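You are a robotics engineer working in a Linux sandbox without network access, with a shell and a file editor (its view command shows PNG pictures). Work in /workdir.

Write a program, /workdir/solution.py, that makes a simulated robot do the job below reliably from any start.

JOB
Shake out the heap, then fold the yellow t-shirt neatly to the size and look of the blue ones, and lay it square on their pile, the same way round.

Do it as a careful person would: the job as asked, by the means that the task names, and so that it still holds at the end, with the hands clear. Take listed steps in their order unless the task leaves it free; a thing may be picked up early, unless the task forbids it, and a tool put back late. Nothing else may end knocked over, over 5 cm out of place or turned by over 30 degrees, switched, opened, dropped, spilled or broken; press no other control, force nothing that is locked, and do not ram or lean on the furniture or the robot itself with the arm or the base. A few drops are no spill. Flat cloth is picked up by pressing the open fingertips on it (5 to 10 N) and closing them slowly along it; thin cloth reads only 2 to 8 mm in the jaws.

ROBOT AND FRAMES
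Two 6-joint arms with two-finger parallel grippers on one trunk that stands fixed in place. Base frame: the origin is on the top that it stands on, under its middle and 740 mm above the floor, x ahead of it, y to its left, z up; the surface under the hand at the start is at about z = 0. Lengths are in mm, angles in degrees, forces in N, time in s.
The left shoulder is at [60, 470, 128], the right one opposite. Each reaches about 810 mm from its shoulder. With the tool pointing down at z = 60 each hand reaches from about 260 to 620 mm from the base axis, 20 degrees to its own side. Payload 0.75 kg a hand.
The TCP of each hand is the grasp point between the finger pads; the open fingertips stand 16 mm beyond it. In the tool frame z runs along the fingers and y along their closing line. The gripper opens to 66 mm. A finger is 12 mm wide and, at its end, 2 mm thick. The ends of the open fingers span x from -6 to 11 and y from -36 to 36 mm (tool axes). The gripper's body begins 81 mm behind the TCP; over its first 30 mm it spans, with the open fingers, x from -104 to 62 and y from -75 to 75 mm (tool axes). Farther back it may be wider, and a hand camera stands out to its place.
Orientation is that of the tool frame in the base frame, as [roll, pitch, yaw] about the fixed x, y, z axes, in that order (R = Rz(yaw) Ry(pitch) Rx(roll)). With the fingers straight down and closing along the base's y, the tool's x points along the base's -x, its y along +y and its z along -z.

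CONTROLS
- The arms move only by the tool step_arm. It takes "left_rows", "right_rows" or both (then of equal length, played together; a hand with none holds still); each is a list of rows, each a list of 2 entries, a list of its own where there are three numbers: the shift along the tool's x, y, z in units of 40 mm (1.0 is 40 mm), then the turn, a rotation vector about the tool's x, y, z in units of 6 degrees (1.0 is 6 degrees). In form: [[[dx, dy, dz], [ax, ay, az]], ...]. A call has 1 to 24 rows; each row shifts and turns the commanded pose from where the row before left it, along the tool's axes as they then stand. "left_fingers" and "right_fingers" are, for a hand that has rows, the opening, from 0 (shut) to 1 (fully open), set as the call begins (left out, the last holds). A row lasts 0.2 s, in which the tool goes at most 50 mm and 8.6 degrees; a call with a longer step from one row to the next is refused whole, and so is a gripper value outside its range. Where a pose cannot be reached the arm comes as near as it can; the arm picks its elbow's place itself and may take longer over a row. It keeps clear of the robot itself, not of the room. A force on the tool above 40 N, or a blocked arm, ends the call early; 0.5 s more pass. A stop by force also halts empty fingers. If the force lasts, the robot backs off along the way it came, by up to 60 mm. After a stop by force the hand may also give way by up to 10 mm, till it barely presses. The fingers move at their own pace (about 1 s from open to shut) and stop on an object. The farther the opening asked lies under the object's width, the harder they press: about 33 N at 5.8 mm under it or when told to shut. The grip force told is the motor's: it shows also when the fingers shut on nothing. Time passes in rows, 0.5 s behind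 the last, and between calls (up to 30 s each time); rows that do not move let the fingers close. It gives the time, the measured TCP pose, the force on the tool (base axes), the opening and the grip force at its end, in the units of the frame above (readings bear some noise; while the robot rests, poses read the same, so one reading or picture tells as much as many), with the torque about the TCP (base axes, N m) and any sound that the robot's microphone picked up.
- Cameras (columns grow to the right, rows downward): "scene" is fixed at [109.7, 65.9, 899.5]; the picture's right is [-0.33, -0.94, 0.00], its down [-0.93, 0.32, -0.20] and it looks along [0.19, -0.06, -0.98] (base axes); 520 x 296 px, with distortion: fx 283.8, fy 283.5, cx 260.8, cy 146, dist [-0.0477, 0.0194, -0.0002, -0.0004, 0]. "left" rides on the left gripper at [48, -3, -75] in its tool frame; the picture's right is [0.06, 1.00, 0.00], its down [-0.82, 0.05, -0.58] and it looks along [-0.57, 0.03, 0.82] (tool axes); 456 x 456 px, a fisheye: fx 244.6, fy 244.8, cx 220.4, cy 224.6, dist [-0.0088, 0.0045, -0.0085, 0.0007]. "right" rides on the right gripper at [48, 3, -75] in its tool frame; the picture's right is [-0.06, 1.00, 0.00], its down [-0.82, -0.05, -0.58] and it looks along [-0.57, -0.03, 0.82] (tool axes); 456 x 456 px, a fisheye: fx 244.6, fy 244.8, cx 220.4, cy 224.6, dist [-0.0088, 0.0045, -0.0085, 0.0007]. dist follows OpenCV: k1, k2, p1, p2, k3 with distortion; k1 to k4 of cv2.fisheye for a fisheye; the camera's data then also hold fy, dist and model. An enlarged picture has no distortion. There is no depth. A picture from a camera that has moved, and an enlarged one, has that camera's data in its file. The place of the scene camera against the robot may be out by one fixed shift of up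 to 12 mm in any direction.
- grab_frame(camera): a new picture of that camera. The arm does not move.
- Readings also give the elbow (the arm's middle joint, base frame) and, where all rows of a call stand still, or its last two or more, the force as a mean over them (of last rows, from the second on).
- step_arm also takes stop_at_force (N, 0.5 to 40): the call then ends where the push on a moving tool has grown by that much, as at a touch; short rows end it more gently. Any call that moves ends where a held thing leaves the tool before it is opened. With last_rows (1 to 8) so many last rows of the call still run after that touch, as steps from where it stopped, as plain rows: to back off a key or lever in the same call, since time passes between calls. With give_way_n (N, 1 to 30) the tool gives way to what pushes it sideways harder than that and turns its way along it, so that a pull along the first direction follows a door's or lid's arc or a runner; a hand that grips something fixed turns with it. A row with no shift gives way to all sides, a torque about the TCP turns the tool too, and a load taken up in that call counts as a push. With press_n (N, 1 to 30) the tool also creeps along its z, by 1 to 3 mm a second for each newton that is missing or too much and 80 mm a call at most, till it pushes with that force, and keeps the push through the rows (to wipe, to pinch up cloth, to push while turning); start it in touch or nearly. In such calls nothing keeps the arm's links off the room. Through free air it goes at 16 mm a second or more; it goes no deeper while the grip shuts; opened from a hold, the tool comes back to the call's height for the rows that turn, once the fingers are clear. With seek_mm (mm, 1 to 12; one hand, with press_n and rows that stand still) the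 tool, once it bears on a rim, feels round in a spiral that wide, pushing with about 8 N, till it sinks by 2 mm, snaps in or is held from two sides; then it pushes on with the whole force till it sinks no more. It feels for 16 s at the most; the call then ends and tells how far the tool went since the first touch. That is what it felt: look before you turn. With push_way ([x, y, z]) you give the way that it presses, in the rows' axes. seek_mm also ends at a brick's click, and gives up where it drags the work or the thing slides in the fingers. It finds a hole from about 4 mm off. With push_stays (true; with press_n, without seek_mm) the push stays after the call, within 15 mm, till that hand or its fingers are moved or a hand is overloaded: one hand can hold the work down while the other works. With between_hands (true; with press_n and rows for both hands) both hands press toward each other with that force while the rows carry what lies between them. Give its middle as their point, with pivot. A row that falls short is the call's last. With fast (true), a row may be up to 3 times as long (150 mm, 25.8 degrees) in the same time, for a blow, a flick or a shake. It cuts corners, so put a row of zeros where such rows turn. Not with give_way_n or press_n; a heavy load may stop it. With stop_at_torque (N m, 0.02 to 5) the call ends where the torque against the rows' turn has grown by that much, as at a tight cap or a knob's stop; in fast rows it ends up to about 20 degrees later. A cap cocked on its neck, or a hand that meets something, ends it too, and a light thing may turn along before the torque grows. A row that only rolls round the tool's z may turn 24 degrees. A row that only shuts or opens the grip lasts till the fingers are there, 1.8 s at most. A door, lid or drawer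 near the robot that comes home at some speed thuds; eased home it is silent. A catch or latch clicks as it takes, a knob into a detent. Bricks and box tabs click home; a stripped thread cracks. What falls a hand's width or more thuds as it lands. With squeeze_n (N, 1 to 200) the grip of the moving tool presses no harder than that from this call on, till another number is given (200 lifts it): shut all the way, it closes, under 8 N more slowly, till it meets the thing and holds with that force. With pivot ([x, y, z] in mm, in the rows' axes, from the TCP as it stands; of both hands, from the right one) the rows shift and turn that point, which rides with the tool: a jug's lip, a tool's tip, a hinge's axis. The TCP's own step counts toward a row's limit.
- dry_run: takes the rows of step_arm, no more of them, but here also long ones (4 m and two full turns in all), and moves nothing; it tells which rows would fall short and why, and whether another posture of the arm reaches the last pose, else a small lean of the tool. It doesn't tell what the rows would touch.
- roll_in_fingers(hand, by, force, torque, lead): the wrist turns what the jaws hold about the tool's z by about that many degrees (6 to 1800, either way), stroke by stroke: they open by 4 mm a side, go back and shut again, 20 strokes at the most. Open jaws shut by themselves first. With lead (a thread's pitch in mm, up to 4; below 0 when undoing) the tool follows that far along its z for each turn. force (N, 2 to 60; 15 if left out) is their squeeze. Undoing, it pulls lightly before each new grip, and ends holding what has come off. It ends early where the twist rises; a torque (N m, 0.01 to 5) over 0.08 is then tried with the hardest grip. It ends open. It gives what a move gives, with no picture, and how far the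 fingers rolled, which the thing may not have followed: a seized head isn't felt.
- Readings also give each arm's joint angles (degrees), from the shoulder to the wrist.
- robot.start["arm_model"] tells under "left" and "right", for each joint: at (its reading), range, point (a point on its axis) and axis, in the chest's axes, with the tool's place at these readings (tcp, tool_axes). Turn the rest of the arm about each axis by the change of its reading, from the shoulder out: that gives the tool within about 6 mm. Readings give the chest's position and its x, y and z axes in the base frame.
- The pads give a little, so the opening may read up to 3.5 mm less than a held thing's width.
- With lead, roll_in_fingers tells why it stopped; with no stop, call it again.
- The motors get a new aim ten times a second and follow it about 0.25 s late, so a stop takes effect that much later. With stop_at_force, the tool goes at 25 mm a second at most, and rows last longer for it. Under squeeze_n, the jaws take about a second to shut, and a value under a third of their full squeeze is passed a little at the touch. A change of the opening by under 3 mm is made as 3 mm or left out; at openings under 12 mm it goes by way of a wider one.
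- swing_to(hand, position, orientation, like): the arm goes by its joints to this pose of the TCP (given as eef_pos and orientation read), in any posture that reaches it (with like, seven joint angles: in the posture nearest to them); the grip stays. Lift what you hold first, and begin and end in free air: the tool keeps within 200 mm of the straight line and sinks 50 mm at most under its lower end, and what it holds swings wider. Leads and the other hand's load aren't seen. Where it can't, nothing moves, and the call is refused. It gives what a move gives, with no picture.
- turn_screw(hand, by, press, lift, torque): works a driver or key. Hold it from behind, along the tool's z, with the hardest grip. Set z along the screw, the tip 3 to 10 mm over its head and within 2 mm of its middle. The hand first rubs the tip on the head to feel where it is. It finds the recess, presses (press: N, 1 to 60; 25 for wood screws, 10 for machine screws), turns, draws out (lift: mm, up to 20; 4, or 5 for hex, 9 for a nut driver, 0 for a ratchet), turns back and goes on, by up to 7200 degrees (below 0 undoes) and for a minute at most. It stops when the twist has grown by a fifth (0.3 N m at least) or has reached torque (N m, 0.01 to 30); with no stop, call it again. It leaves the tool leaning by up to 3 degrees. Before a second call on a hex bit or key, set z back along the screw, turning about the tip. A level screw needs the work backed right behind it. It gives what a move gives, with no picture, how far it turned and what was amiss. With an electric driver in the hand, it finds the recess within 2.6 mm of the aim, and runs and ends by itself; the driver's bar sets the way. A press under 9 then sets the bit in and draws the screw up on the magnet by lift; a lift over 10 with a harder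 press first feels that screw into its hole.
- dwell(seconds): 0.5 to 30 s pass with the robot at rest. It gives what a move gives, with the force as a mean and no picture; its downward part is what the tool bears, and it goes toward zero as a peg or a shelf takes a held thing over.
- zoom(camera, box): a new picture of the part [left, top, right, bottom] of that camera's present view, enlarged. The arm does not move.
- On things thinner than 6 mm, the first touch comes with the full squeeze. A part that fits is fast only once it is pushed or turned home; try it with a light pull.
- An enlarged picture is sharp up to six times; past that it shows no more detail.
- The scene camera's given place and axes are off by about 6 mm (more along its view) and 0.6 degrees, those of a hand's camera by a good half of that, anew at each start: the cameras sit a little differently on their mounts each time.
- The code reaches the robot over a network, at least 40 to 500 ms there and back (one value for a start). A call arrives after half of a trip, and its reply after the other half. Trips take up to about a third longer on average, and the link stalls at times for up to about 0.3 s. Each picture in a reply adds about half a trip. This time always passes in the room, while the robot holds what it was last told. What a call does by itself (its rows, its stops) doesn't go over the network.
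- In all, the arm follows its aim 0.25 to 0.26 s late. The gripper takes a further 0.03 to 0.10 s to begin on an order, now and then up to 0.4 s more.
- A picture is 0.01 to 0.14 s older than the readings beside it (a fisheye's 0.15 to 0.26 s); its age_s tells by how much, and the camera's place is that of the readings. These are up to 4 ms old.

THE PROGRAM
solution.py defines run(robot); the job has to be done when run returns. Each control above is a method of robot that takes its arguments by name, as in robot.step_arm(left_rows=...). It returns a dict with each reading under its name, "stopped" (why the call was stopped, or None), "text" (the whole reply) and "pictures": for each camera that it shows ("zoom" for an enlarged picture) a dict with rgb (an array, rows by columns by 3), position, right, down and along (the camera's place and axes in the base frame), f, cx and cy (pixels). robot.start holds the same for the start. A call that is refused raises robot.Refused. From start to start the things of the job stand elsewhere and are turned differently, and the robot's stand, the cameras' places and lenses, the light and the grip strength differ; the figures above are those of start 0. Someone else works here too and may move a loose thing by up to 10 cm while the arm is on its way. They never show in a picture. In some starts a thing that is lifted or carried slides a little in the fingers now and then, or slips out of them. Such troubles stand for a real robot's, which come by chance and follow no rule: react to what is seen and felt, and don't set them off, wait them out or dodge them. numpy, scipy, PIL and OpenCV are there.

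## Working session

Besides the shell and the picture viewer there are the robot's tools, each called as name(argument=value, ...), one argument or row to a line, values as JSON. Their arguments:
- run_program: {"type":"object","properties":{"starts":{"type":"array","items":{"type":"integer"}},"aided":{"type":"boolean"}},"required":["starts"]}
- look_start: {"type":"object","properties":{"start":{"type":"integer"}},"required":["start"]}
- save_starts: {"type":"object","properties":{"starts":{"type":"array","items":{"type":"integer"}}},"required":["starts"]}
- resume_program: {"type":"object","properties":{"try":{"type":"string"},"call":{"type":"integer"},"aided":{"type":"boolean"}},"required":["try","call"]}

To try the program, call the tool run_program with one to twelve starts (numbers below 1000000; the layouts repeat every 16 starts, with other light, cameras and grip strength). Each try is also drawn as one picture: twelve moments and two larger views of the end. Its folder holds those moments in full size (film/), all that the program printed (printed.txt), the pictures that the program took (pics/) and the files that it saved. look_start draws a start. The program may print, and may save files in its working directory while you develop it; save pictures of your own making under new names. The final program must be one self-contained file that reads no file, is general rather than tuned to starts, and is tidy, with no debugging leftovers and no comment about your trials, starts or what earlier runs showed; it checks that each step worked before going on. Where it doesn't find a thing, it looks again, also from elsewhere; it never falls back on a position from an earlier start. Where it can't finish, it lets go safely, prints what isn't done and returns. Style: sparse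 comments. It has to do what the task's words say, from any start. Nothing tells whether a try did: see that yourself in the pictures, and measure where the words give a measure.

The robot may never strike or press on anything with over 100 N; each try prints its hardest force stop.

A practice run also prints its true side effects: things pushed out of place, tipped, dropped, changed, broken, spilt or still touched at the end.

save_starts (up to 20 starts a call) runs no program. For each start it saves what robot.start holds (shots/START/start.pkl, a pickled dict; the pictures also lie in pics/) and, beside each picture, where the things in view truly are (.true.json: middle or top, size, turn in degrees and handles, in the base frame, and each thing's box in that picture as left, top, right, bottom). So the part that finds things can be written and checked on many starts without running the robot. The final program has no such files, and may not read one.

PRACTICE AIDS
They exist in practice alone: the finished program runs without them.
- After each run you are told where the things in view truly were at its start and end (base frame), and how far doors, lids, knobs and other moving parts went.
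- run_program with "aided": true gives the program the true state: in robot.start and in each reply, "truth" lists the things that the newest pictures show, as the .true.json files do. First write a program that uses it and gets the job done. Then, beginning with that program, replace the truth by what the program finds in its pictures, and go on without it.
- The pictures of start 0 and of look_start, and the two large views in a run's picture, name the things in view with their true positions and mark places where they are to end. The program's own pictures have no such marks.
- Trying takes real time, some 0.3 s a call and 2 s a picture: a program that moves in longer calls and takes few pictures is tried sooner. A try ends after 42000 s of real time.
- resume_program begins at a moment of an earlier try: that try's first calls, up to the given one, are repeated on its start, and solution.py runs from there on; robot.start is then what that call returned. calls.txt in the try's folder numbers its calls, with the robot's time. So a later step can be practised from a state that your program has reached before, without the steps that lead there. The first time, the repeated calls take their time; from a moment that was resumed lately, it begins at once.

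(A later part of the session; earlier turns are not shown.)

run_program(
  starts=[97,98,99,101,102,104,105,106,107,108,110,111],
  aided=true,
)

```text
start 97: the program ran to its end; ended at 1104 s after 478 calls; force stops 0; side effects: none; picture: runs/042_start97/film.png
truly, at the start (base frame, mm): yellow t-shirt middle [252.0, -30.0, 35.0], its own corners (two of the hem, then the upper outer ends) [[208.0, -23.0, 1.0], [258.0, -3.0, 2.0], [368.0, -21.0, 1.0], [212.0, -88.0, 1.0]], the middle of its top edge [282.0, -31.0, 56.0], 18% lying open; folded blue t-shirt middle [339.0, -425.0, 31.0], turned 81.0 degrees; folded blue t-shirt middle [330.0, -422.0, 10.0], turned 79.0 degrees
truly, at the end (base frame, mm): yellow t-shirt middle [213.0, 120.0, 5.0], its own corners (two of the hem, then the upper outer ends) [[424.0, 288.0, 6.0], [426.0, -33.0, 4.0], [113.0, -125.0, 10.0], [134.0, 253.0, 20.0]], the middle of its top edge [177.0, 129.0, 6.0], 78% lying open; folded blue t-shirt middle [330.0, -426.0, 31.0], turned 92.0 degrees; folded blue t-shirt middle [317.0, -431.0, 10.0], turned 91.0 degrees
Starting over, as the shirt lies on the pile, but forced
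Starting over, as the shirt is not folded and stacked: the shirt does not lie open
END the shirt is not folded and stacked: the shirt does not lie open

start 98: the program ran to its end; ended at 767 s after 415 calls; force stops 0; side effects: none; picture: runs/042_start98/film.png
truly, at the start (base frame, mm): yellow t-shirt middle [274.0, -33.0, 32.0], its own corners (two of the hem, then the upper outer ends) [[270.0, 46.0, 1.0], [278.0, -26.0, 1.0], [176.0, -82.0, 1.0], [351.0, 22.0, 1.0]], the middle of its top edge [252.0, -117.0, 5.0], 21% lying open; folded blue t-shirt middle [305.0, -359.0, 31.0], turned 115.0 degrees; folded blue t-shirt middle [298.0, -365.0, 10.0], turned 112.0 degrees
truly, at the end (base frame, mm): yellow t-shirt middle [314.0, -343.0, 56.0], its own corners (two of the hem, then the upper outer ends) [[253.0, -421.0, 48.0], [241.0, -394.0, 54.0], [272.0, -421.0, 62.0], [252.0, -324.0, 52.0]], the middle of its top edge [213.0, -392.0, 43.0], 26% lying open; folded blue t-shirt middle [302.0, -346.0, 31.0], turned 118.0 degrees; folded blue t-shirt middle [294.0, -350.0, 10.0], turned 116.0 degrees
Starting over, as the shirt lies on the pile, but its size is off
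Starting over, as the shirt is not folded and stacked: the shirt does not lie open
END None

start 99: the program ran to its end; ended at 1050 s after 510 calls; force stops 1, the hardest at 44 N; side effects: none; picture: runs/042_start99/film.png
truly, at the start (base frame, mm): yellow t-shirt middle [224.0, 17.0, 32.0], its own corners (two of the hem, then the upper outer ends) [[220.0, 96.0, 1.0], [228.0, 24.0, 1.0], [126.0, -32.0, 1.0], [301.0, 72.0, 1.0]], the middle of its top edge [202.0, -67.0, 5.0], 21% lying open; folded blue t-shirt middle [325.0, -299.0, 31.0], turned 111.0 degrees; folded blue t-shirt middle [317.0, -307.0, 10.0], turned 108.0 degrees
truly, at the end (base frame, mm): yellow t-shirt middle [246.0, 93.0, 7.0], its own corners (two of the hem, then the upper outer ends) [[69.0, -102.0, 6.0], [374.0, -136.0, 11.0], [477.0, 210.0, 2.0], [133.0, 234.0, 39.0]], the middle of its top edge [213.0, 236.0, 2.0], 79% lying open; folded blue t-shirt middle [309.0, -277.0, 31.0], turned 90.0 degrees; folded blue t-shirt middle [299.0, -279.0, 10.0], turned 88.0 degrees
Starting over, as the shirt lies on the pile, but forced
Pushing again: stopped in row 4 (right hand): the force on the tool passed its limit at 44 N (the readings are from after the stop); the commanded pose is now the measured one
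Not done: the pile is not back in its place: the pile cannot be slid into place
END the shirt is not folded and stacked: the shirt does not lie open

start 101: the program ran to its end; ended at 826 s after 433 calls; force stops 0; side effects: none; picture: runs/042_start101/film.png
truly, at the start (base frame, mm): yellow t-shirt middle [202.0, 20.0, 35.0], its own corners (two of the hem, then the upper outer ends) [[158.0, 27.0, 1.0], [208.0, 47.0, 2.0], [318.0, 29.0, 1.0], [162.0, -38.0, 1.0]], the middle of its top edge [232.0, 19.0, 56.0], 18% lying open; folded blue t-shirt middle [330.0, -344.0, 31.0], turned 85.0 degrees; folded blue t-shirt middle [320.0, -343.0, 10.0], turned 83.0 degrees
truly, at the end (base frame, mm): yellow t-shirt middle [299.0, -24.0, 6.0], its own corners (two of the hem, then the upper outer ends) [[356.0, -260.0, 2.0], [239.0, -233.0, 6.0], [362.0, 94.0, 9.0], [497.0, 52.0, 1.0]], the middle of its top edge [284.0, 170.0, 2.0], 67% lying open; folded blue t-shirt middle [326.0, -345.0, 31.0], turned 90.0 degrees; folded blue t-shirt middle [316.0, -347.0, 10.0], turned 87.0 degrees
Starting over, as the shirt is not folded and stacked: the sides are not folded neatly
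Starting over, as the shirt lies on the pile, but forced
END the shirt is not folded and stacked: the shirt does not lie open

start 102: the program ran to its end; ended at 680 s after 323 calls; force stops 0; side effects: none; picture: runs/042_start102/film.png
truly, at the start (base frame, mm): yellow t-shirt middle [228.0, 20.0, 35.0], its own corners (two of the hem, then the upper outer ends) [[272.0, 13.0, 1.0], [222.0, -7.0, 2.0], [112.0, 11.0, 1.0], [268.0, 78.0, 1.0]], the middle of its top edge [198.0, 21.0, 56.0], 18% lying open; folded blue t-shirt middle [305.0, -332.0, 31.0], turned 66.0 degrees; folded blue t-shirt middle [296.0, -337.0, 10.0], turned 64.0 degrees
truly, at the end (base frame, mm): yellow t-shirt middle [317.0, -333.0, 56.0], its own corners (two of the hem, then the upper outer ends) [[229.0, -327.0, 59.0], [230.0, -324.0, 45.0], [242.0, -375.0, 63.0], [276.0, -275.0, 51.0]], the middle of its top edge [210.0, -311.0, 53.0], 25% lying open; folded blue t-shirt middle [301.0, -329.0, 31.0], turned 77.0 degrees; folded blue t-shirt middle [292.0, -325.0, 10.0], turned 76.0 degrees
Starting over, as the shirt lies on the pile, but forced
END None

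start 104: the program ran to its end; ended at 910 s after 425 calls; force stops 0; side effects: none; picture: runs/042_start104/film.png
truly, at the start (base frame, mm): yellow t-shirt middle [252.0, 20.0, 35.0], its own corners (two of the hem, then the upper outer ends) [[208.0, 27.0, 1.0], [258.0, 47.0, 2.0], [368.0, 29.0, 1.0], [212.0, -38.0, 1.0]], the middle of its top edge [282.0, 19.0, 56.0], 18% lying open; folded blue t-shirt middle [268.0, -294.0, 31.0], turned 123.0 degrees; folded blue t-shirt middle [263.0, -299.0, 10.0], turned 120.0 degrees
truly, at the end (base frame, mm): yellow t-shirt middle [264.0, 89.0, 5.0], its own corners (two of the hem, then the upper outer ends) [[377.0, -148.0, 2.0], [244.0, -126.0, 9.0], [300.0, 219.0, 7.0], [471.0, 189.0, 1.0]], the middle of its top edge [235.0, 282.0, 2.0], 73% lying open; folded blue t-shirt middle [253.0, -276.0, 31.0], turned 111.0 degrees; folded blue t-shirt middle [244.0, -284.0, 10.0], turned 109.0 degrees
Pushing again: right hand out of reach, approached as far as the arm can
Gripping again: the left hand has not got all the cloth
Gripping again: the left hand has not got all the cloth
Starting over, as the shirt lies on the pile, but forced
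END the shirt is not folded and stacked: the shirt does not lie open

start 105: the program ran to its end; ended at 1129 s after 555 calls; force stops 0; side effects: none; picture: runs/042_start105/film.png
truly, at the start (base frame, mm): yellow t-shirt middle [252.0, -30.0, 35.0], its own corners (two of the hem, then the upper outer ends) [[208.0, -23.0, 1.0], [258.0, -3.0, 2.0], [368.0, -21.0, 1.0], [212.0, -88.0, 1.0]], the middle of its top edge [282.0, -31.0, 56.0], 18% lying open; folded blue t-shirt middle [306.0, -360.0, 31.0], turned 86.0 degrees; folded blue t-shirt middle [296.0, -359.0, 10.0], turned 84.0 degrees
truly, at the end (base frame, mm): yellow t-shirt middle [304.0, -361.0, 58.0], its own corners (two of the hem, then the upper outer ends) [[236.0, -439.0, 64.0], [240.0, -346.0, 62.0], [265.0, -434.0, 64.0], [247.0, -323.0, 64.0]], the middle of its top edge [207.0, -393.0, 45.0], 25% lying open; folded blue t-shirt middle [297.0, -366.0, 31.0], turned 103.0 degrees; folded blue t-shirt middle [287.0, -377.0, 10.0], turned 102.0 degrees
Starting over, as the shirt lies on the pile, but forced
Starting over, as the shirt is not folded and stacked: the shirt does not lie open
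Gripping again: the right hand has not got all the cloth
Gripping again: the right hand has not got all the cloth
END None

start 106: the program ran to its end; ended at 1134 s after 576 calls; force stops 0; side effects: none; picture: runs/042_start106/film.png
truly, at the start (base frame, mm): yellow t-shirt middle [202.0, 20.0, 35.0], its own corners (two of the hem, then the upper outer ends) [[158.0, 27.0, 1.0], [208.0, 47.0, 2.0], [318.0, 29.0, 1.0], [162.0, -38.0, 1.0]], the middle of its top edge [232.0, 19.0, 56.0], 18% lying open; folded blue t-shirt middle [283.0, -318.0, 31.0], turned 118.0 degrees; folded blue t-shirt middle [276.0, -323.0, 10.0], turned 115.0 degrees
truly, at the end (base frame, mm): yellow t-shirt middle [186.0, 52.0, 6.0], its own corners (two of the hem, then the upper outer ends) [[349.0, 139.0, 2.0], [149.0, 325.0, 9.0], [356.0, 73.0, 2.0], [196.0, -175.0, 5.0]], the middle of its top edge [170.0, -116.0, 8.0], 58% lying open; folded blue t-shirt middle [259.0, -292.0, 31.0], turned 100.0 degrees; folded blue t-shirt middle [247.0, -303.0, 10.0], turned 98.0 degrees
Starting over, as the shirt lies on the pile, but forced
Starting over, as the shirt is not folded and stacked: the shirt does not lie open
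Looking again: the right hand has not got all the cloth
Not done: the pile is not back in its place: the pile cannot be slid into place
END the shirt is not folded and stacked: the shirt does not lie open

start 107: the program ran to its end; ended at 651 s after 298 calls; force stops 0; side effects: none; picture: runs/042_start107/film.png
truly, at the start (base frame, mm): yellow t-shirt middle [252.0, -30.0, 35.0], its own corners (two of the hem, then the upper outer ends) [[208.0, -23.0, 1.0], [258.0, -3.0, 2.0], [368.0, -21.0, 1.0], [212.0, -88.0, 1.0]], the middle of its top edge [282.0, -31.0, 56.0], 18% lying open; folded blue t-shirt middle [316.0, -422.0, 31.0], turned 79.0 degrees; folded blue t-shirt middle [306.0, -420.0, 10.0], turned 76.0 degrees
truly, at the end (base frame, mm): yellow t-shirt middle [326.0, -417.0, 56.0], its own corners (two of the hem, then the upper outer ends) [[248.0, -447.0, 45.0], [244.0, -421.0, 48.0], [257.0, -467.0, 64.0], [285.0, -378.0, 50.0]], the middle of its top edge [217.0, -417.0, 43.0], 26% lying open; folded blue t-shirt middle [316.0, -417.0, 31.0], turned 91.0 degrees; folded blue t-shirt middle [306.0, -421.0, 10.0], turned 89.0 degrees
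Gripping again: the right hand has not got all the cloth
Starting over, as the shirt lies on the pile, but forced
END None

start 108: the program ran to its end; ended at 833 s after 396 calls; force stops 0; side effects: none; picture: runs/042_start108/film.png
truly, at the start (base frame, mm): yellow t-shirt middle [224.0, 17.0, 32.0], its own corners (two of the hem, then the upper outer ends) [[220.0, 96.0, 1.0], [228.0, 24.0, 1.0], [126.0, -32.0, 1.0], [301.0, 72.0, 1.0]], the middle of its top edge [202.0, -67.0, 5.0], 21% lying open; folded blue t-shirt middle [323.0, -369.0, 31.0], turned 72.0 degrees; folded blue t-shirt middle [313.0, -371.0, 10.0], turned 69.0 degrees
truly, at the end (base frame, mm): yellow t-shirt middle [314.0, -374.0, 57.0], its own corners (two of the hem, then the upper outer ends) [[219.0, -361.0, 46.0], [239.0, -347.0, 43.0], [243.0, -422.0, 62.0], [282.0, -316.0, 54.0]], the middle of its top edge [203.0, -355.0, 43.0], 25% lying open; folded blue t-shirt middle [301.0, -365.0, 31.0], turned 77.0 degrees; folded blue t-shirt middle [292.0, -361.0, 10.0], turned 76.0 degrees
Looking again: the right hand has not got all the cloth
Starting over, as the shirt lies on the pile, but its collar is off the middle
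Starting over, as the shirt is not folded and stacked: the shirt does not lie open
END None

start 110: the program ran to its end; ended at 585 s after 311 calls; force stops 0; side effects: none; picture: runs/042_start110/film.png
truly, at the start (base frame, mm): yellow t-shirt middle [206.0, 23.0, 32.0], its own corners (two of the hem, then the upper outer ends) [[210.0, -56.0, 1.0], [202.0, 16.0, 1.0], [304.0, 72.0, 1.0], [129.0, -32.0, 1.0]], the middle of its top edge [228.0, 107.0, 5.0], 21% lying open; folded blue t-shirt middle [325.0, -353.0, 31.0], turned 88.0 degrees; folded blue t-shirt middle [315.0, -353.0, 10.0], turned 85.0 degrees
truly, at the end (base frame, mm): yellow t-shirt middle [319.0, -359.0, 56.0], its own corners (two of the hem, then the upper outer ends) [[233.0, -402.0, 46.0], [226.0, -346.0, 53.0], [269.0, -401.0, 67.0], [278.0, -341.0, 51.0]], the middle of its top edge [215.0, -365.0, 43.0], 26% lying open; folded blue t-shirt middle [312.0, -352.0, 31.0], turned 92.0 degrees; folded blue t-shirt middle [300.0, -355.0, 10.0], turned 91.0 degrees
Starting over, as the shirt lies on the pile, but forced
END None

start 111: the program ran to its end; ended at 1042 s after 512 calls; force stops 0; side effects: none; picture: runs/042_start111/film.png
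truly, at the start (base frame, mm): yellow t-shirt middle [228.0, 20.0, 35.0], its own corners (two of the hem, then the upper outer ends) [[272.0, 13.0, 1.0], [222.0, -7.0, 2.0], [112.0, 10.0, 1.0], [268.0, 78.0, 1.0]], the middle of its top edge [198.0, 21.0, 56.0], 18% lying open; folded blue t-shirt middle [254.0, -301.0, 31.0], turned 86.0 degrees; folded blue t-shirt middle [244.0, -301.0, 10.0], turned 84.0 degrees
truly, at the end (base frame, mm): yellow t-shirt middle [257.0, -311.0, 57.0], its own corners (two of the hem, then the upper outer ends) [[189.0, -383.0, 46.0], [179.0, -326.0, 44.0], [207.0, -387.0, 60.0], [193.0, -284.0, 60.0]], the middle of its top edge [146.0, -338.0, 43.0], 26% lying open; folded blue t-shirt middle [248.0, -305.0, 31.0], turned 102.0 degrees; folded blue t-shirt middle [237.0, -317.0, 10.0], turned 100.0 degrees
Looking again: the right hand has not got all the cloth
Starting over, as the shirt lies on the pile, but forced
Starting over, as the shirt is not folded and stacked: the shirt does not lie open
END None
```

```bash
cd /workdir; python3 dev/story.py 42 97,98,99,101,102,104 | sed 's/STOP:stopped in row . (right hand): the held/S/; s/STOP:stopped in row . (left hand): the held t/S/' | cut -c1-200
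```

```text
== 97 end t 1103.3 
   v02 t3 fit0.368 -- (203,17,235,0,0) w3.0 rope446 w3.2 
   v06 t62 fit0.926 -- (180,103,218,41,44) lay364 w6.5/3.4 
   v10 t100 fit0.966 FU (242,41,270,357,136) lay391 w3.1/3.2 
   v14 t129 fit0.965 F- (226,35,270,2,77) w3.2 
   t154 <v17> strip 436 [166, 147, 140] 5.6 -2 w5.0 
   t182 <v20> half 223 [166, 153] 2.6 -76 push 90 258 23 
   t200 <v24> half 224 [165, 153] 2.9 -76 w5.0/6.3 
   t233 <v30> laid [0.44 0.45 0.82 0.53 0.56 0.   0.38] [([303.0, -168.0, 31.0], 19 !, but forced w6.6 push 270 102 -15 
   v34 t283 fit0.738 -- (472,363,89,360,-1) w3.7 rope418 S  w7.2 
   v38 t345 fit0.808 -- (93,65,122,143,1) w4.2 rope255 
   v41 t374 fit0.0 -- (447,443,267,180,-1) w2.8 rope432 S  w7.4 
   v45 t435 fit0.816 -- (96,73,120,140,4) w7.0 rope428 w3.4 
   v49 t498 fit0.943 -- (220,104,-0,268,91) lay424 w3.7/2.4 
   v53 t531 fit0.842 -U (178,96,220,44,40) lay347 w2.1/3.3 
   v57 t564 fit0.953 F- (227,79,260,362,138) w3.3 rope430 w3.0 
   v61 t620 fit0.654 -- (95,102,88,182,-5) w7.2 rope351 
   v64 t650 fit0.646 -- (436,312,74,0,0) w7.9 rope342 
   v67 t684 fit0.69 -- (224,403,265,362,-7) w4.0 rope435 w3.9 !d stacked: the shirt does not lie open 
   v72 t742 fit0.894 -- (205,107,134,132,60) w3.2 rope431 w3.9 
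   v76 t802 fit0.708 -- (100,91,94,179,2) w7.7 rope455 w7.2 
   v80 t867 fit0.665 -- (120,96,41,220,-6) w7.6 rope365 
   v83 t902 fit0.62 -- (444,299,81,360,0) S w7.6 rope409 w2.8 
   v87 t966 fit0.749 -- (98,115,28,246,13) w4.0 rope436 S  w7.0 
   v91 t1030 fit0.945 -U (139,106,127,137,25) w3.0 rope405 w3.7 
   v95 t1087 fit0.936 -- (218,116,360,274,119) push 270 162 -10
== 98 end t 767.3 
   v02 t2 fit0.39 -- (317,-90,211,180,-0) w2.9 rope445 w3.5 
   v06 t57 fit0.919 -- (168,103,217,45,42) lay347 w3.2/3.2 
   v10 t86 fit0.895 -U (233,62,262,7,117) lay354 w3.5/3.5 
   v14 t112 fit0.972 F- (242,40,267,-1,132) lay367 w3.2/3.2 
   v18 t136 fit0.969 FU (239,49,269,-4,125) lay392 w3.2/3.2 
   v22 t160 fit0.973 F- (226,46,269,2,75) w2.9 
   t181 <v25> strip 436 [164, 151, 136] 2.4 0 w4.9 
   t202 <v28> half 217 [165, 152] 2.0 -80 push 90 162 -19 
   t217 <v32> half 217 [165, 152] 2.0 -80 w4.9/5.8 
   t244 <v38> laid [0.89 1.18 0.64 0.36 0.26 0.11 0.12] [([262.0, -193.0, 31.0], 7. !, but its size is off w2.9 push 270 102 -6 
   v42 t282 fit0.669 -- (279,353,267,360,0) w2.6 rope429 w4.9 
   v46 t330 fit0.894 -U (118,83,129,139,20) w3.5 rope397 w3.5 
   v50 t380 fit0.943 -- (179,119,357,276,104) lay401 w7.8/2.3 
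   v54 t413 fit0.772 -- (104,106,238,37,20) w3.2 rope410 w7.8 
   v58 t466 fit0.955 -- (100,87,57,214,16) w3.5 rope408 w2.9 
   v62 t518 fit0.962 -- (205,117,0,271,112) lay411 w7.5/3.2 
   v66 t550 fit0.843 -- (132,118,228,42,35) lay343 w2.9/3.2 
   v70 t587 fit0.898 -U (238,104,258,8,121) lay355 w3.2/2.9 
   v74 t614 fit0.974 F- (244,94,269,357,135) lay369 w3.2/3.5 
   v78 t636 fit0.971 FU (238,98,269,357,125) lay387 w3.2/3.5 !d stacked: the shirt does not lie open 
   v83 t662 fit0.972 F- (229,95,268,4,77) w2.9 
   t683 <v86> strip 438 [180, 161, 141] 3.4 2 w4.9 
   t706 <v89> half 217 [178, 163] 1.9 -79 push 90 84 -3 
   t720 <v93> half 217 [178, 163] 1.9 -79 w5.8/6.1 
   t754 <v100> laid [0.24 0.33 0.62 0.02 0.25 0.11 0.2 ] [([260.0, -197.0, 31.0], 3 push 270 168 20
== 99 end t 1050.3 
   v02 t3 fit0.407 -- (282,-48,41,-0,-0) S w4.0 rope334 
   v05 t32 fit0.717 -- (466,347,260,180,0) S w3.5 rope329 
   v08 t62 fit0.851 -- (394,340,80,0,-0) w3.2 rope456 w3.2 
   v12 t115 fit0.966 -- (245,105,352,271,105) lay453 w2.5/2.5 
   v16 t144 fit0.93 -U (221,94,206,51,64) lay349 w2.2/3.2 
   v20 t174 fit0.965 F- (254,56,262,3,140) w3.0 rope412 S  w3.8 
   v24 t230 fit0.944 -U (167,101,226,41,54) lay359 w2.8/2.8 
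   v28 t257 fit0.977 F- (261,68,267,-1,148) lay362 w3.0/3.0 
   v32 t282 fit0.968 FU (252,73,266,358,138) lay386 S w3.5/3.2 
   v36 t311 fit0.975 F- (238,76,269,3,81) w3.0 
   t334 <v39> strip 437 [173, 154, 144] 4.9 -3 w4.5 
   t359 <v42> half 222 [174, 160] 1.7 -85 push 90 114 -10 
   t373 <v46> half 223 [174, 160] 1.5 -85 w5.8/5.5 
   t403 <v52> laid [0.21 0.22 0.65 0.32 0.33 0.21 0.13] [([302.0, -188.0, 31.0], 7. !, but forced S w3.8 push 270 84 -3 
   v56 t448 fit0.789 -- (283,278,80,179,4) S w3.8 rope410 w2.5 
   v60 t502 fit0.706 -- (77,124,274,360,-0) w3.5 rope406 w2.8 
   v64 t553 fit0.822 -- (78,81,90,180,3) w3.8 rope414 w3.8 
   v68 t613 fit0.756 -- (89,105,232,41,4) w3.5 rope387 w7.5 
   v72 t673 fit0.78 -- (63,76,43,223,-2) w4.0 rope378 w6.2 
   v76 t731 fit0.756 -- (92,54,202,74,0) w2.8 rope412 w3.0 
   v80 t782 fit0.745 -- (78,105,315,318,0) w2.8 rope391 w2.2 
   v84 t833 fit0.858 -- (92,90,256,16,1) w3.2 rope380 w3.8 
   v88 t884 fit0.876 -U (115,55,117,148,30) w3.2 rope403 w4.0 
   v92 t934 fit0.826 -- (75,99,225,46,-6) lay299 S w5.0/2.8 push 0 12 -1 STOP:stopped in row 4 (right hand): the force !stopped in row 4 (right hand): the force o push 0 12 -1 push 180 12 4 push 0 18 
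== 101 end t 825.7 
   v02 t3 fit0.388 -- (143,55,240,0,0) w3.7 rope446 w3.5 
   v06 t54 fit0.949 -- (172,102,219,46,52) lay361 w3.5/7.8 
   v10 t86 fit0.968 FU (257,32,268,-1,141) lay387 w3.4/3.4 
   v14 t111 fit0.969 F- (217,31,271,1,71) w3.4 
   t133 <v17> strip 445 [160, 146, 140] 7.2 1 !d stacked: the sides are not folded neatly 
   v19 t135 fit0.796 -- (301,32,269,180,-0) w3.8 rope411 w3.5 
   v23 t184 fit0.96 -- (192,114,139,118,136) w3.5 rope448 w3.0 
   v27 t232 fit0.844 -- (146,105,227,38,25) lay348 w3.7/3.4 
   v31 t262 fit0.917 -U (239,41,257,9,119) lay365 w3.7/3.2 
   v35 t289 fit0.963 F- (255,31,268,-0,134) lay370 w3.0/8.0 
   v39 t319 fit0.967 FU (249,41,270,358,140) lay391 w7.5/3.2 
   v43 t347 fit0.972 F- (225,28,271,2,78) w3.4 
   t368 <v46> strip 448 [162, 152, 144] 4.5 -4 w4.5 
   t390 <v49> half 221 [161, 160] 4.8 -76 push 90 162 19 
   t405 <v53> half 221 [161, 160] 4.6 -76 w5.9/6.6 
   t433 <v59> laid [0.48 0.5  0.71 0.1  0.13 0.21 0.19] [([304.0, -173.0, 31.0], 17 !, but forced w8.2 push 270 102 -12 
   v63 t476 fit0.793 -- (445,251,342,100,9) w3.5 rope397 w3.4 
   v67 t529 fit0.823 -- (62,95,98,180,-1) w2.9 rope443 w2.2 
   v71 t583 fit0.918 -U (198,100,136,130,59) w3.4 rope405 w3.5 
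   v75 t632 fit0.894 -U (148,92,225,45,50) lay336 w3.4/2.9 
   v79 t660 fit0.968 F- (236,90,265,2,123) lay364 w3.0/2.9 
   v83 t686 fit0.963 FU (242,98,269,359,127) lay384 w3.4/3.4 
   v87 t712 fit0.97 F- (216,87,267,4,63) lay369 w3.2/3.2 
   v91 t735 fit0.96 FU (240,90,267,-2,127) lay376 w3.4/3.2 
   v95 t760 fit0.972 F- (211,85,269,363,61) lay366 S  w3.4/3.8 
   v99 t784 fit0.962 FU (235,95,268,-2,121) lay376 w3.0/3.4 push 270 78 -12
== 102 end t 679.3 
   v02 t3 fit0.4 -- (301,-53,51,360,-0) w6.8 rope426 w4.2 
   v06 t68 fit0.875 -- (192,83,214,43,68) lay368 w3.6/8.5 
   v10 t110 fit0.965 FU (235,47,270,357,131) lay379 w2.6/3.6 
   v14 t136 fit0.964 F- (224,37,270,-1,71) lay364 S  w2.9/3.7 
   v18 t167 fit0.971 FU (234,42,267,-2,146) lay391 w7.8/7.0 
   v22 t198 fit0.973 F- (216,40,270,361,70) w8.0 
   t226 <v25> strip 439 [175, 157, 136] 3.8 1 w5.8 
   t256 <v28> half 218 [174, 165] 3.1 -79 push 90 156 42 
   t273 <v32> half 219 [174, 165] 2.7 -79 w5.1/7.0 
   t312 <v39> laid [0.58 0.53 0.67 0.68 0.13 0.74 0.62] [([299.0, -187.0, 31.0], 19 !, but forced w3.9 push 270 84 -15 
   v43 t354 fit0.736 -- (449,331,270,180,-0) w3.2 rope444 w6.6 
   v47 t412 fit0.937 -U (179,125,143,125,57) w3.2 rope392 w6.3 
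   v51 t469 fit0.851 -U (141,99,229,38,56) lay343 w2.7/6.6 
   v55 t504 fit0.962 F- (226,75,259,7,118) lay366 w3.1/3.2 
   v59 t530 fit0.951 FU (244,92,268,357,139) lay394 w6.8/7.3 
   v63 t562 fit0.959 F- (228,94,267,3,82) w3.2 
   t586 <v66> strip 441 [180, 156, 137] 3.4 -5 w5.3 
   t612 <v69> half 220 [180, 161] 4.1 -83 push 90 84 10 
   t626 <v73> half 219 [180, 161] 4.3 -83 w6.6/6.5 
   t666 <v80> laid [0.61 0.25 0.81 0.24 0.43 0.21 0.49] [([299.0, -199.0, 31.0], 18 push 270 126 -34
== 104 end t 909.9 
   v02 t3 fit0.375 -- (297,-85,242,180,-0) w2.8 rope453 w2.5 
   v06 t58 fit0.926 -- (166,114,218,44,41) lay353 w2.3/3.5 
   v10 t97 fit0.92 -U (250,116,260,7,127) lay356 w3.0/2.1 
   v14 t126 fit0.963 F- (250,104,272,357,137) lay366 w3.2/3.7 
   v18 t153 fit0.962 FU (242,100,266,360,130) lay377 w3.2/3.7 
   v22 t180 fit0.969 F- (220,98,270,2,72) w3.0 
   t203 <v25> strip 434 [176, 156, 140] 3.0 0 w5.1 
   t228 <v28> half 226 [177, 161] 2.6 -79 push 90 138 -41 !right hand out of reach, approached as far 
   t251 <v32> half 226 [177, 161] 2.6 -79 !the left hand has not got all the cloth w38.2/39.6 
   t267 <v35> half 227 [177, 158] 2.5 -79 
   t274 <v38> half 225 [177, 158] 2.6 -79 !the left hand has not got all the cloth w37.5/39.1 
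   t291 <v41> half 226 [178, 157] 2.7 -79 
   t298 <v44> half 226 [178, 157] 2.7 -79 w2.5/6.4 
   t345 <v51> laid [0.66 0.45 0.81 0.87 0.2  0.84 0.19] [([244.0, -175.0, 31.0], 1. !, but forced S w6.2 push 270 108 0 
   v55 t395 fit0.631 -- (266,332,261,-0,-0) w3.7 rope433 w3.0 
   v59 t455 fit0.922 -U (184,112,136,130,58) w3.2 rope391 w2.5 
   v63 t508 fit0.81 -U (107,68,235,40,11) lay297 w8.1/3.0 
   v67 t543 fit0.822 -- (289,75,261,142,19) lay365 w3.7/2.8 
   v71 t583 fit0.824 -- (286,84,96,315,6) w2.1 rope422 w3.9 
   v75 t637 fit0.797 -- (102,76,126,141,6) w3.5 rope439 w6.7 
   v79 t695 fit0.807 -U (76,100,314,315,2) lay278 w6.4/3.0 
   v83 t731 fit0.864 -- (245,140,176,90,132) S w6.9 rope430 w3.5 
   v87 t790 fit0.843 -- (165,117,224,38,25) lay352 w3.7/2.5 
   v91 t827 fit0.967 FU (252,87,265,-3,141) lay380 w3.2/3.2 push 0 12 -3 push 90 12 4 push 180 12 4 push 90 12 4
```

```bash
cd /workdir; python3 dev/story.py 42 105,106,107,108,110,111 | sed 's/STOP:stopped in row . (right hand): the held/S/; s/STOP:stopped in row . (left hand): the held t/S/' | cut -c1-200; cat dev/vs.py
```

```text
== 105 end t 1128.7 
   v02 t3 fit0.366 -- (211,13,233,-0,-0) w4.0 rope432 w3.5 
   v06 t55 fit0.821 -- (163,98,221,44,41) lay354 w3.2/2.8 
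   v10 t97 fit0.9 -U (236,59,263,8,114) lay358 w3.0/2.5 
   v14 t124 fit0.961 F- (247,33,271,358,137) lay369 w3.2/3.0 
   v18 t150 fit0.975 FU (244,38,269,357,137) lay386 w3.2/7.5 
   v22 t180 fit0.975 F- (223,35,271,1,79) S w3.0 
   t203 <v25> strip 438 [172, 164, 148] 1.9 -5 w5.0 
   t227 <v28> half 218 [173, 163] 2.0 -78 push 90 174 21 
   t242 <v32> half 218 [172, 163] 2.0 -78 w6.5/6.5 
   t271 <v38> laid [0.54 0.73 0.43 0.06 0.26 0.53 0.48] [([274.0, -195.0, 31.0], 19 !, but forced w2.8 push 270 72 -15 
   v42 t311 fit0.735 -- (435,291,266,180,-0) w2.8 rope396 w7.2 
   v46 t367 fit0.704 -- (75,70,99,181,-2) S w5.2 rope337 
   v49 t396 fit0.642 -- (452,308,79,360,0) w7.5 rope355 
   v52 t429 fit0.794 -U (231,366,72,180,-1) S w4.8 rope354 
   v55 t459 fit0.619 -- (256,351,74,180,0) w3.5 rope381 w8.8 
   v59 t517 fit0.703 -- (61,26,202,75,1) w7.5 rope341 
   v62 t550 fit0.637 -- (472,304,72,360,-0) S w4.2 rope344 
   v65 t580 fit0.705 -U (241,401,71,181,-3) w6.8 rope348 
   v68 t614 fit0.68 -- (266,373,259,359,-4) S w2.8 rope382 S  w7.0 
   v72 t674 fit0.856 -U (130,94,140,135,41) w3.0 rope382 w3.5 !d stacked: the shirt does not lie open 
   v77 t730 fit0.818 -- (142,105,20,250,44) w3.5 rope380 w4.0 
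   v81 t782 fit0.912 -- (91,83,62,210,12) w3.2 rope426 w6.2 
   v85 t836 fit0.702 -- (105,77,40,224,2) w7.2 rope371 w3.5 
   v89 t892 fit0.81 -- (164,71,224,44,46) lay334 w3.2/7.0 
   v93 t926 fit0.952 FU (235,89,265,1,135) lay376 w7.0/2.8 
   v97 t956 fit0.958 F- (229,97,270,3,74) w3.0 
   t978 <v100> strip 432 [180, 162, 152] 6.8 2 !the right hand has not got all the cloth w40.0/39.0 
   t996 <v102> strip 430 [180, 162, 152] 7.9 2 !the right hand has not got all the cloth w40.0/39.0 
   t1012 <v104> strip 423 [180, 164, 144] 6.4 2 w5.5 
   t1037 <v107> half 231 [180, 165] 3.8 -80 push 90 78 0 
   t1051 <v111> half 231 [180, 165] 3.8 -80 w6.2/5.5 
   t1094 <v118> laid [0.25 0.43 0.65 0.55 0.25 0.21 0.37] [([274.0, -184.0, 31.0], 9 push 270 174 0 push 270 18 -5 push 180 12 -4
== 106 end t 1134.0 
   v02 t3 fit0.352 -- (162,88,234,-0,0) w3.4 rope453 w3.1 
   v06 t54 fit0.94 -- (184,106,216,44,60) lay370 w3.4/2.9 
   v10 t81 fit0.953 FU (266,87,269,-0,144) lay389 w3.1/5.8 
   v14 t110 fit0.958 F- (231,72,270,1,78) w3.0 
   t131 <v17> strip 441 [171, 153, 145] 7.5 -7 w5.0 
   t154 <v20> half 222 [174, 156] 1.3 -82 push 90 132 -24 
   t168 <v24> half 222 [174, 156] 1.2 -82 w5.2/6.0 
   t204 <v31> laid [0.54 0.27 0.74 0.35 0.37 0.   0.12] [([258.0, -190.0, 31.0], 0. !, but forced S w3.9 push 270 90 0 
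   v35 t248 fit0.684 -- (280,338,259,0,0) w3.8 rope374 w3.4 
   v39 t300 fit0.803 -- (79,71,268,360,-0) w7.5 rope375 w2.5 
   v43 t355 fit0.797 -- (64,88,92,184,-9) w3.8 rope398 w2.4 
   v47 t406 fit0.928 -- (99,113,305,328,21) lay352 w3.1/2.5 
   v51 t439 fit0.934 -- (264,76,260,4,154) lay328 w2.7/3.1 
   v55 t465 fit0.934 -U (245,71,264,359,139) w3.1 rope415 w3.3 
   v59 t516 fit0.57 -- (94,109,93,180,0) w8.2 rope386 w2.7 
   v63 t570 fit0.673 -- (75,116,96,182,-6) S w4.3 rope432 w1.6 
   v67 t620 fit0.705 -- (103,119,307,318,-3) w5.1 rope412 w3.4 
   v71 t671 fit0.807 -- (109,104,227,43,10) lay312 w2.7/5.2 !d stacked: the shirt does not lie open 
   v76 t699 fit0.743 -U (294,35,184,220,-6) w4.0 rope434 w3.6 
   v80 t749 fit0.702 -- (99,87,43,222,-1) w2.1 rope441 w6.6 
   v84 t802 fit0.916 -- (212,85,353,278,115) w4.3 rope395 w4.3 
   v88 t850 fit0.762 -- (53,94,227,46,-7) w2.9 rope415 w3.4 
   v92 t904 fit0.924 -- (218,116,362,265,103) w3.8 rope397 w4.5 
   v96 t954 fit0.914 -- (143,90,1,268,59) lay387 w7.2/1.2 !the right hand has not got all the cloth 
   v100 t976 fit0.913 -- (143,92,2,269,61) lay400 S w4.3/2.2 
   v104 t1005 fit0.651 -- (226,158,131,11,26) w2.7 rope447 w7.0 
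   v108 t1061 fit0.935 -- (120,78,48,215,2) push 270 24 -1 push 90 12 4 push 270 18 -1 push 90 12 4 push 270 12 -1 push 90 12 4
== 107 end t 650.0 
   v02 t3 fit0.357 -- (196,26,233,-0,-0) w2.9 rope454 w3.4 
   v06 t66 fit0.944 -- (176,107,216,46,55) lay357 S w2.6/2.3 
   v10 t97 fit0.95 FU (266,29,265,-0,148) lay382 w3.9/7.0 
   v14 t130 fit0.974 F- (225,32,270,2,77) w8.1 
   t158 <v17> strip 438 [172, 158, 144] 3.2 -4 !the right hand has not got all the cloth w40.0/39.5 
   t176 <v19> strip 432 [172, 158, 144] 2.2 -4 w5.2 
   t201 <v22> half 224 [174, 161] 2.2 -81 push 90 234 28 
   t218 <v26> half 224 [175, 160] 1.3 -81 w7.0/5.2 
   t255 <v32> laid [0.67 0.7  0.59 0.52 0.28 0.42 0.35] [([297.0, -191.0, 31.0], 16 !, but forced S w4.2 push 270 84 -15 
   v36 t306 fit0.701 -- (424,280,77,0,0) w3.4 rope458 w3.1 
   v40 t364 fit0.936 -U (198,114,135,128,59) w3.4 rope422 w2.1 
   v44 t418 fit0.86 -U (150,103,227,40,29) lay347 w6.8/3.1 
   v48 t464 fit0.931 -- (240,94,260,5,124) lay363 w2.1/7.0 
   v52 t499 fit0.963 FU (253,87,267,0,139) lay389 w7.0/7.3 
   v56 t530 fit0.961 F- (224,87,270,3,75) w7.0 
   t559 <v59> strip 440 [172, 155, 142] 2.9 1 w5.2 
   t587 <v62> half 220 [174, 158] 0.9 -80 push 90 78 12 
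   t602 <v66> half 220 [174, 158] 0.9 -80 w6.5/6.5 
   t635 <v72> laid [0.33 0.07 0.69 0.2  0.16 0.11 0.06] [([295.0, -196.0, 31.0], 12 push 270 228 -14
== 108 end t 832.5 
   v02 t3 fit0.402 -- (292,-50,216,180,0) w3.1 rope442 w2.7 
   v06 t61 fit0.927 -- (222,89,205,47,65) lay363 w3.5/3.5 
   v10 t92 fit0.964 FU (243,43,266,1,134) lay385 w2.7/2.3 !the right hand has not got all the cloth 
   v14 t110 fit0.96 FU (240,40,267,356,119) lay389 w7.0/3.1 
   v18 t141 fit0.967 F- (227,37,271,-0,80) w2.3 
   t165 <v21> strip 441 [171, 151, 135] 3.8 -9 w5.1 
   t191 <v24> half 222 [171, 154] 1.5 -79 push 90 192 40 
   t209 <v28> half 222 [171, 154] 1.2 -79 w5.5/5.1 
   t249 <v35> laid [0.67 0.53 0.78 0.04 0.07 1.47 0.34] [([316.0, -182.0, 31.0], 17 !, but its collar is off the middle w8.6 push 270 96 -12 
   v39 t298 fit0.671 -- (438,305,78,360,0) w7.0 rope444 w7.8 
   v43 t361 fit0.93 -U (169,93,131,131,43) w3.1 rope402 S  w2.3 
   v47 t415 fit0.855 -U (162,114,225,39,51) lay359 w2.3/3.1 
   v51 t446 fit0.962 F- (267,63,263,-0,144) lay365 w7.0/6.6 
   v55 t478 fit0.95 F- (226,69,258,9,112) w3.1 rope405 w2.3 
   v59 t532 fit0.902 -U (154,109,226,43,36) lay352 w2.0/3.5 
   v63 t564 fit0.956 F- (253,53,256,4,145) w3.1 rope421 w2.3 
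   v67 t618 fit0.895 -U (169,102,223,44,51) lay363 w3.1/2.3 
   v71 t650 fit0.972 F- (256,87,269,359,138) lay363 w2.7/3.1 
   v75 t677 fit0.966 FU (259,76,265,-3,149) lay388 w3.1/7.0 !d stacked: the shirt does not lie open 
   v80 t713 fit0.973 F- (231,81,270,1,83) w2.7 
   t739 <v83> strip 434 [182, 157, 140] 2.9 -7 w5.1 
   t765 <v86> half 221 [183, 161] 0.8 -84 push 90 96 12 
   t781 <v90> half 221 [183, 161] 0.7 -84 w5.1/6.2 
   t818 <v96> laid [0.55 0.49 0.58 0.15 0.15 0.21 0.25] [([313.0, -194.0, 31.0], 12 push 270 174 -26
== 110 end t 584.9 
   v02 t3 fit0.391 -- (281,-29,39,0,-0) w7.8 rope430 w3.8 
   v06 t61 fit0.928 -- (220,91,356,271,96) lay439 w4.6/2.9 
   v10 t90 fit0.946 -- (192,110,214,48,57) lay358 S  w3.5/2.0 
   v14 t117 fit0.967 FU (262,47,271,-5,138) lay385 w3.2/3.5 
   v18 t142 fit0.973 F- (239,40,271,1,86) w3.2 
   t164 <v21> strip 439 [180, 164, 142] 2.5 -9 w4.9 
   t188 <v24> half 218 [179, 164] 1.4 -81 push 90 156 19 
   t203 <v28> half 219 [179, 164] 1.6 -81 w5.5/5.2 
   t239 <v35> laid [0.31 0.12 0.7  0.18 0.2  0.53 0.09] [([307.0, -204.0, 31.0], 13 !, but forced S w3.8 push 270 72 -11 
   v39 t280 fit0.705 -- (462,341,251,180,-1) w3.2 rope444 w6.7 
   v43 t336 fit0.932 -U (180,113,137,125,55) w3.5 rope423 w2.6 
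   v47 t390 fit0.853 -U (161,100,221,43,46) lay353 w3.2/2.9 
   v51 t420 fit0.963 F- (251,79,272,-4,137) lay369 w4.3/2.6 
   v55 t449 fit0.97 FU (251,93,270,-6,141) lay389 w7.0/3.5 
   v59 t478 fit0.97 F- (233,86,269,2,80) w6.7 
   t504 <v62> strip 436 [180, 156, 140] 5.6 -2 w5.2 
   t528 <v65> half 219 [180, 160] 1.0 -83 push 90 78 14 
   t542 <v69> half 219 [180, 160] 0.9 -83 w6.1/5.8 
   t572 <v75> laid [0.39 0.04 0.71 0.31 0.29 0.11 0.21] [([304.0, -205.0, 31.0], 11 push 270 150 -9
== 111 end t 1041.3 
   v02 t2 fit0.368 -- (192,77,41,180,-0) w7.4 rope411 w6.1 
   v06 t66 fit0.851 -- (188,73,222,39,64) lay357 w3.5/8.6 
   v10 t102 fit0.965 FU (225,35,266,359,124) lay389 w3.5/2.2 !the right hand has not got all the cloth 
   v14 t118 fit0.957 FU (228,34,266,-0,112) lay396 w8.0/3.5 
   v18 t148 fit0.96 F- (230,50,270,1,75) w3.2 
   t170 <v21> strip 440 [172, 155, 144] 5.4 -6 w4.8 
   t198 <v24> half 221 [170, 156] 0.6 -79 push 90 126 4 
   t214 <v28> half 221 [170, 156] 0.7 -79 w6.4/6.7 
   t244 <v34> laid [0.24 0.15 0.71 0.52 0.14 0.32 0.41] [([239.0, -168.0, 31.0], 2. !, but forced S w3.2 push 270 102 0 
   v38 t289 fit0.823 -- (264,312,165,85,6) w3.2 rope402 w7.7 
   v42 t348 fit0.688 -- (71,81,271,0,1) w3.8 rope386 S  w2.9 
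   v46 t401 fit0.674 -- (70,71,277,-1,-3) w3.5 rope396 w2.9 
   v50 t455 fit0.792 -- (71,91,103,180,1) w3.5 rope375 w7.4 
   v54 t515 fit0.867 -- (93,81,8,268,30) w3.8 rope430 w3.5 
   v58 t566 fit0.941 -- (124,124,299,329,23) lay326 w2.6/3.2 
   v62 t599 fit0.956 F- (256,87,264,-4,151) lay359 w2.9/7.4 
   v66 t629 fit0.953 FU (247,95,267,357,135) lay372 w7.0/3.5 
   v70 t659 fit0.961 F- (220,82,268,0,64) lay364 w3.2/2.6 
   v74 t684 fit0.928 -U (260,89,265,-1,142) lay332 w3.2/2.2 !d stacked: the shirt does not lie open 
   v79 t712 fit0.932 -- (247,78,264,2,127) lay319 w3.2/6.4 
   v83 t745 fit0.915 -U (225,69,255,11,111) lay306 w7.7/8.3 
   v87 t777 fit0.917 -- (213,65,255,12,107) S w3.5 rope416 w3.2 
   v91 t834 fit0.907 -U (157,111,226,42,38) lay367 w2.2/3.8 
   v95 t863 fit0.972 F- (261,86,267,358,151) lay362 S  w3.5/3.2 
   v99 t889 fit0.966 FU (256,93,270,359,135) lay387 w3.2/4.8 
   v103 t920 fit0.974 F- (233,93,270,2,83) w3.2 
   t942 <v106> strip 432 [184, 162, 148] 3.5 -7 w4.8 
   t967 <v109> half 221 [182, 164] 1.6 -84 push 90 90 -11 
   t982 <v113> half 221 [182, 164] 1.7 -84 w4.8/8.3 
   t1017 <v119> laid [0.34 0.29 0.64 0.32 0.38 0.21 0.45] [([234.0, -167.0, 31.0], - push 270 126 8 push 270 12 -4
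import sys,glob,cv2,numpy as np,os,re
# usage: vs.py run [starts|all] [regex] [height]
run=sys.argv[1]
if run=='last': run=sorted(glob.glob('/workdir/runs/*'))[-1].split('/')[-1][:3]
ds=sorted(glob.glob('/workdir/runs/%03d_*'%int(run)),key=lambda d:int(d.split('start')[-1]))
if len(sys.argv)>2 and sys.argv[2]!='all': ds=[d for d in ds if d.split('start')[-1] in sys.argv[2].split(',')]
pat=sys.argv[3] if len(sys.argv)>3 else '.'; h=int(sys.argv[4]) if len(sys.argv)>4 else 260
sl=sys.argv[5] if len(sys.argv)>5 else ':'
W=1990; rows=[]; row=[]; w=0
for d in ds:
    fs=[f for f in sorted(glob.glob(d+'/v[0-9]*.png')) if re.search(pat,os.path.basename(f))]; fs=eval('fs[%s]'%sl)
    for f in fs:
        im=cv2.imread(f)
        if im.shape[:2]==(340,440): im=im[15:315,25:395]
        im=cv2.resize(im,(int(im.shape[1]*h/im.shape[0]),h),interpolation=cv2.INTER_AREA)
        cv2.putText(im,d.split('start')[-1]+' '+os.path.basename(f)[1:-4],(3,13),0,0.45,(0,0,255),1,cv2.LINE_AA)
        if w+im.shape[1]>W: rows.append(row); row=[]; w=0
        row.append(im); w+=im.shape[1]
    if len(sys.argv)>6 and row: rows.append(row); row=[]; w=0
if row: rows.append(row)
rows=[np.hstack(r) for r in rows]; W=max(r.shape[1] for r in rows)
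im=np.vstack([np.pad(r,((0,2),(0,W-r.shape[1]),(0,0))) for r in rows]); cv2.imwrite('/workdir/tmp/m.png',im); print(im.shape)
```

```bash
cd /workdir; python3 dev/vs.py 42 97,99 'lie|rope' 181 '5:29' rows
```

```text
(1098, 1976, 3)
```

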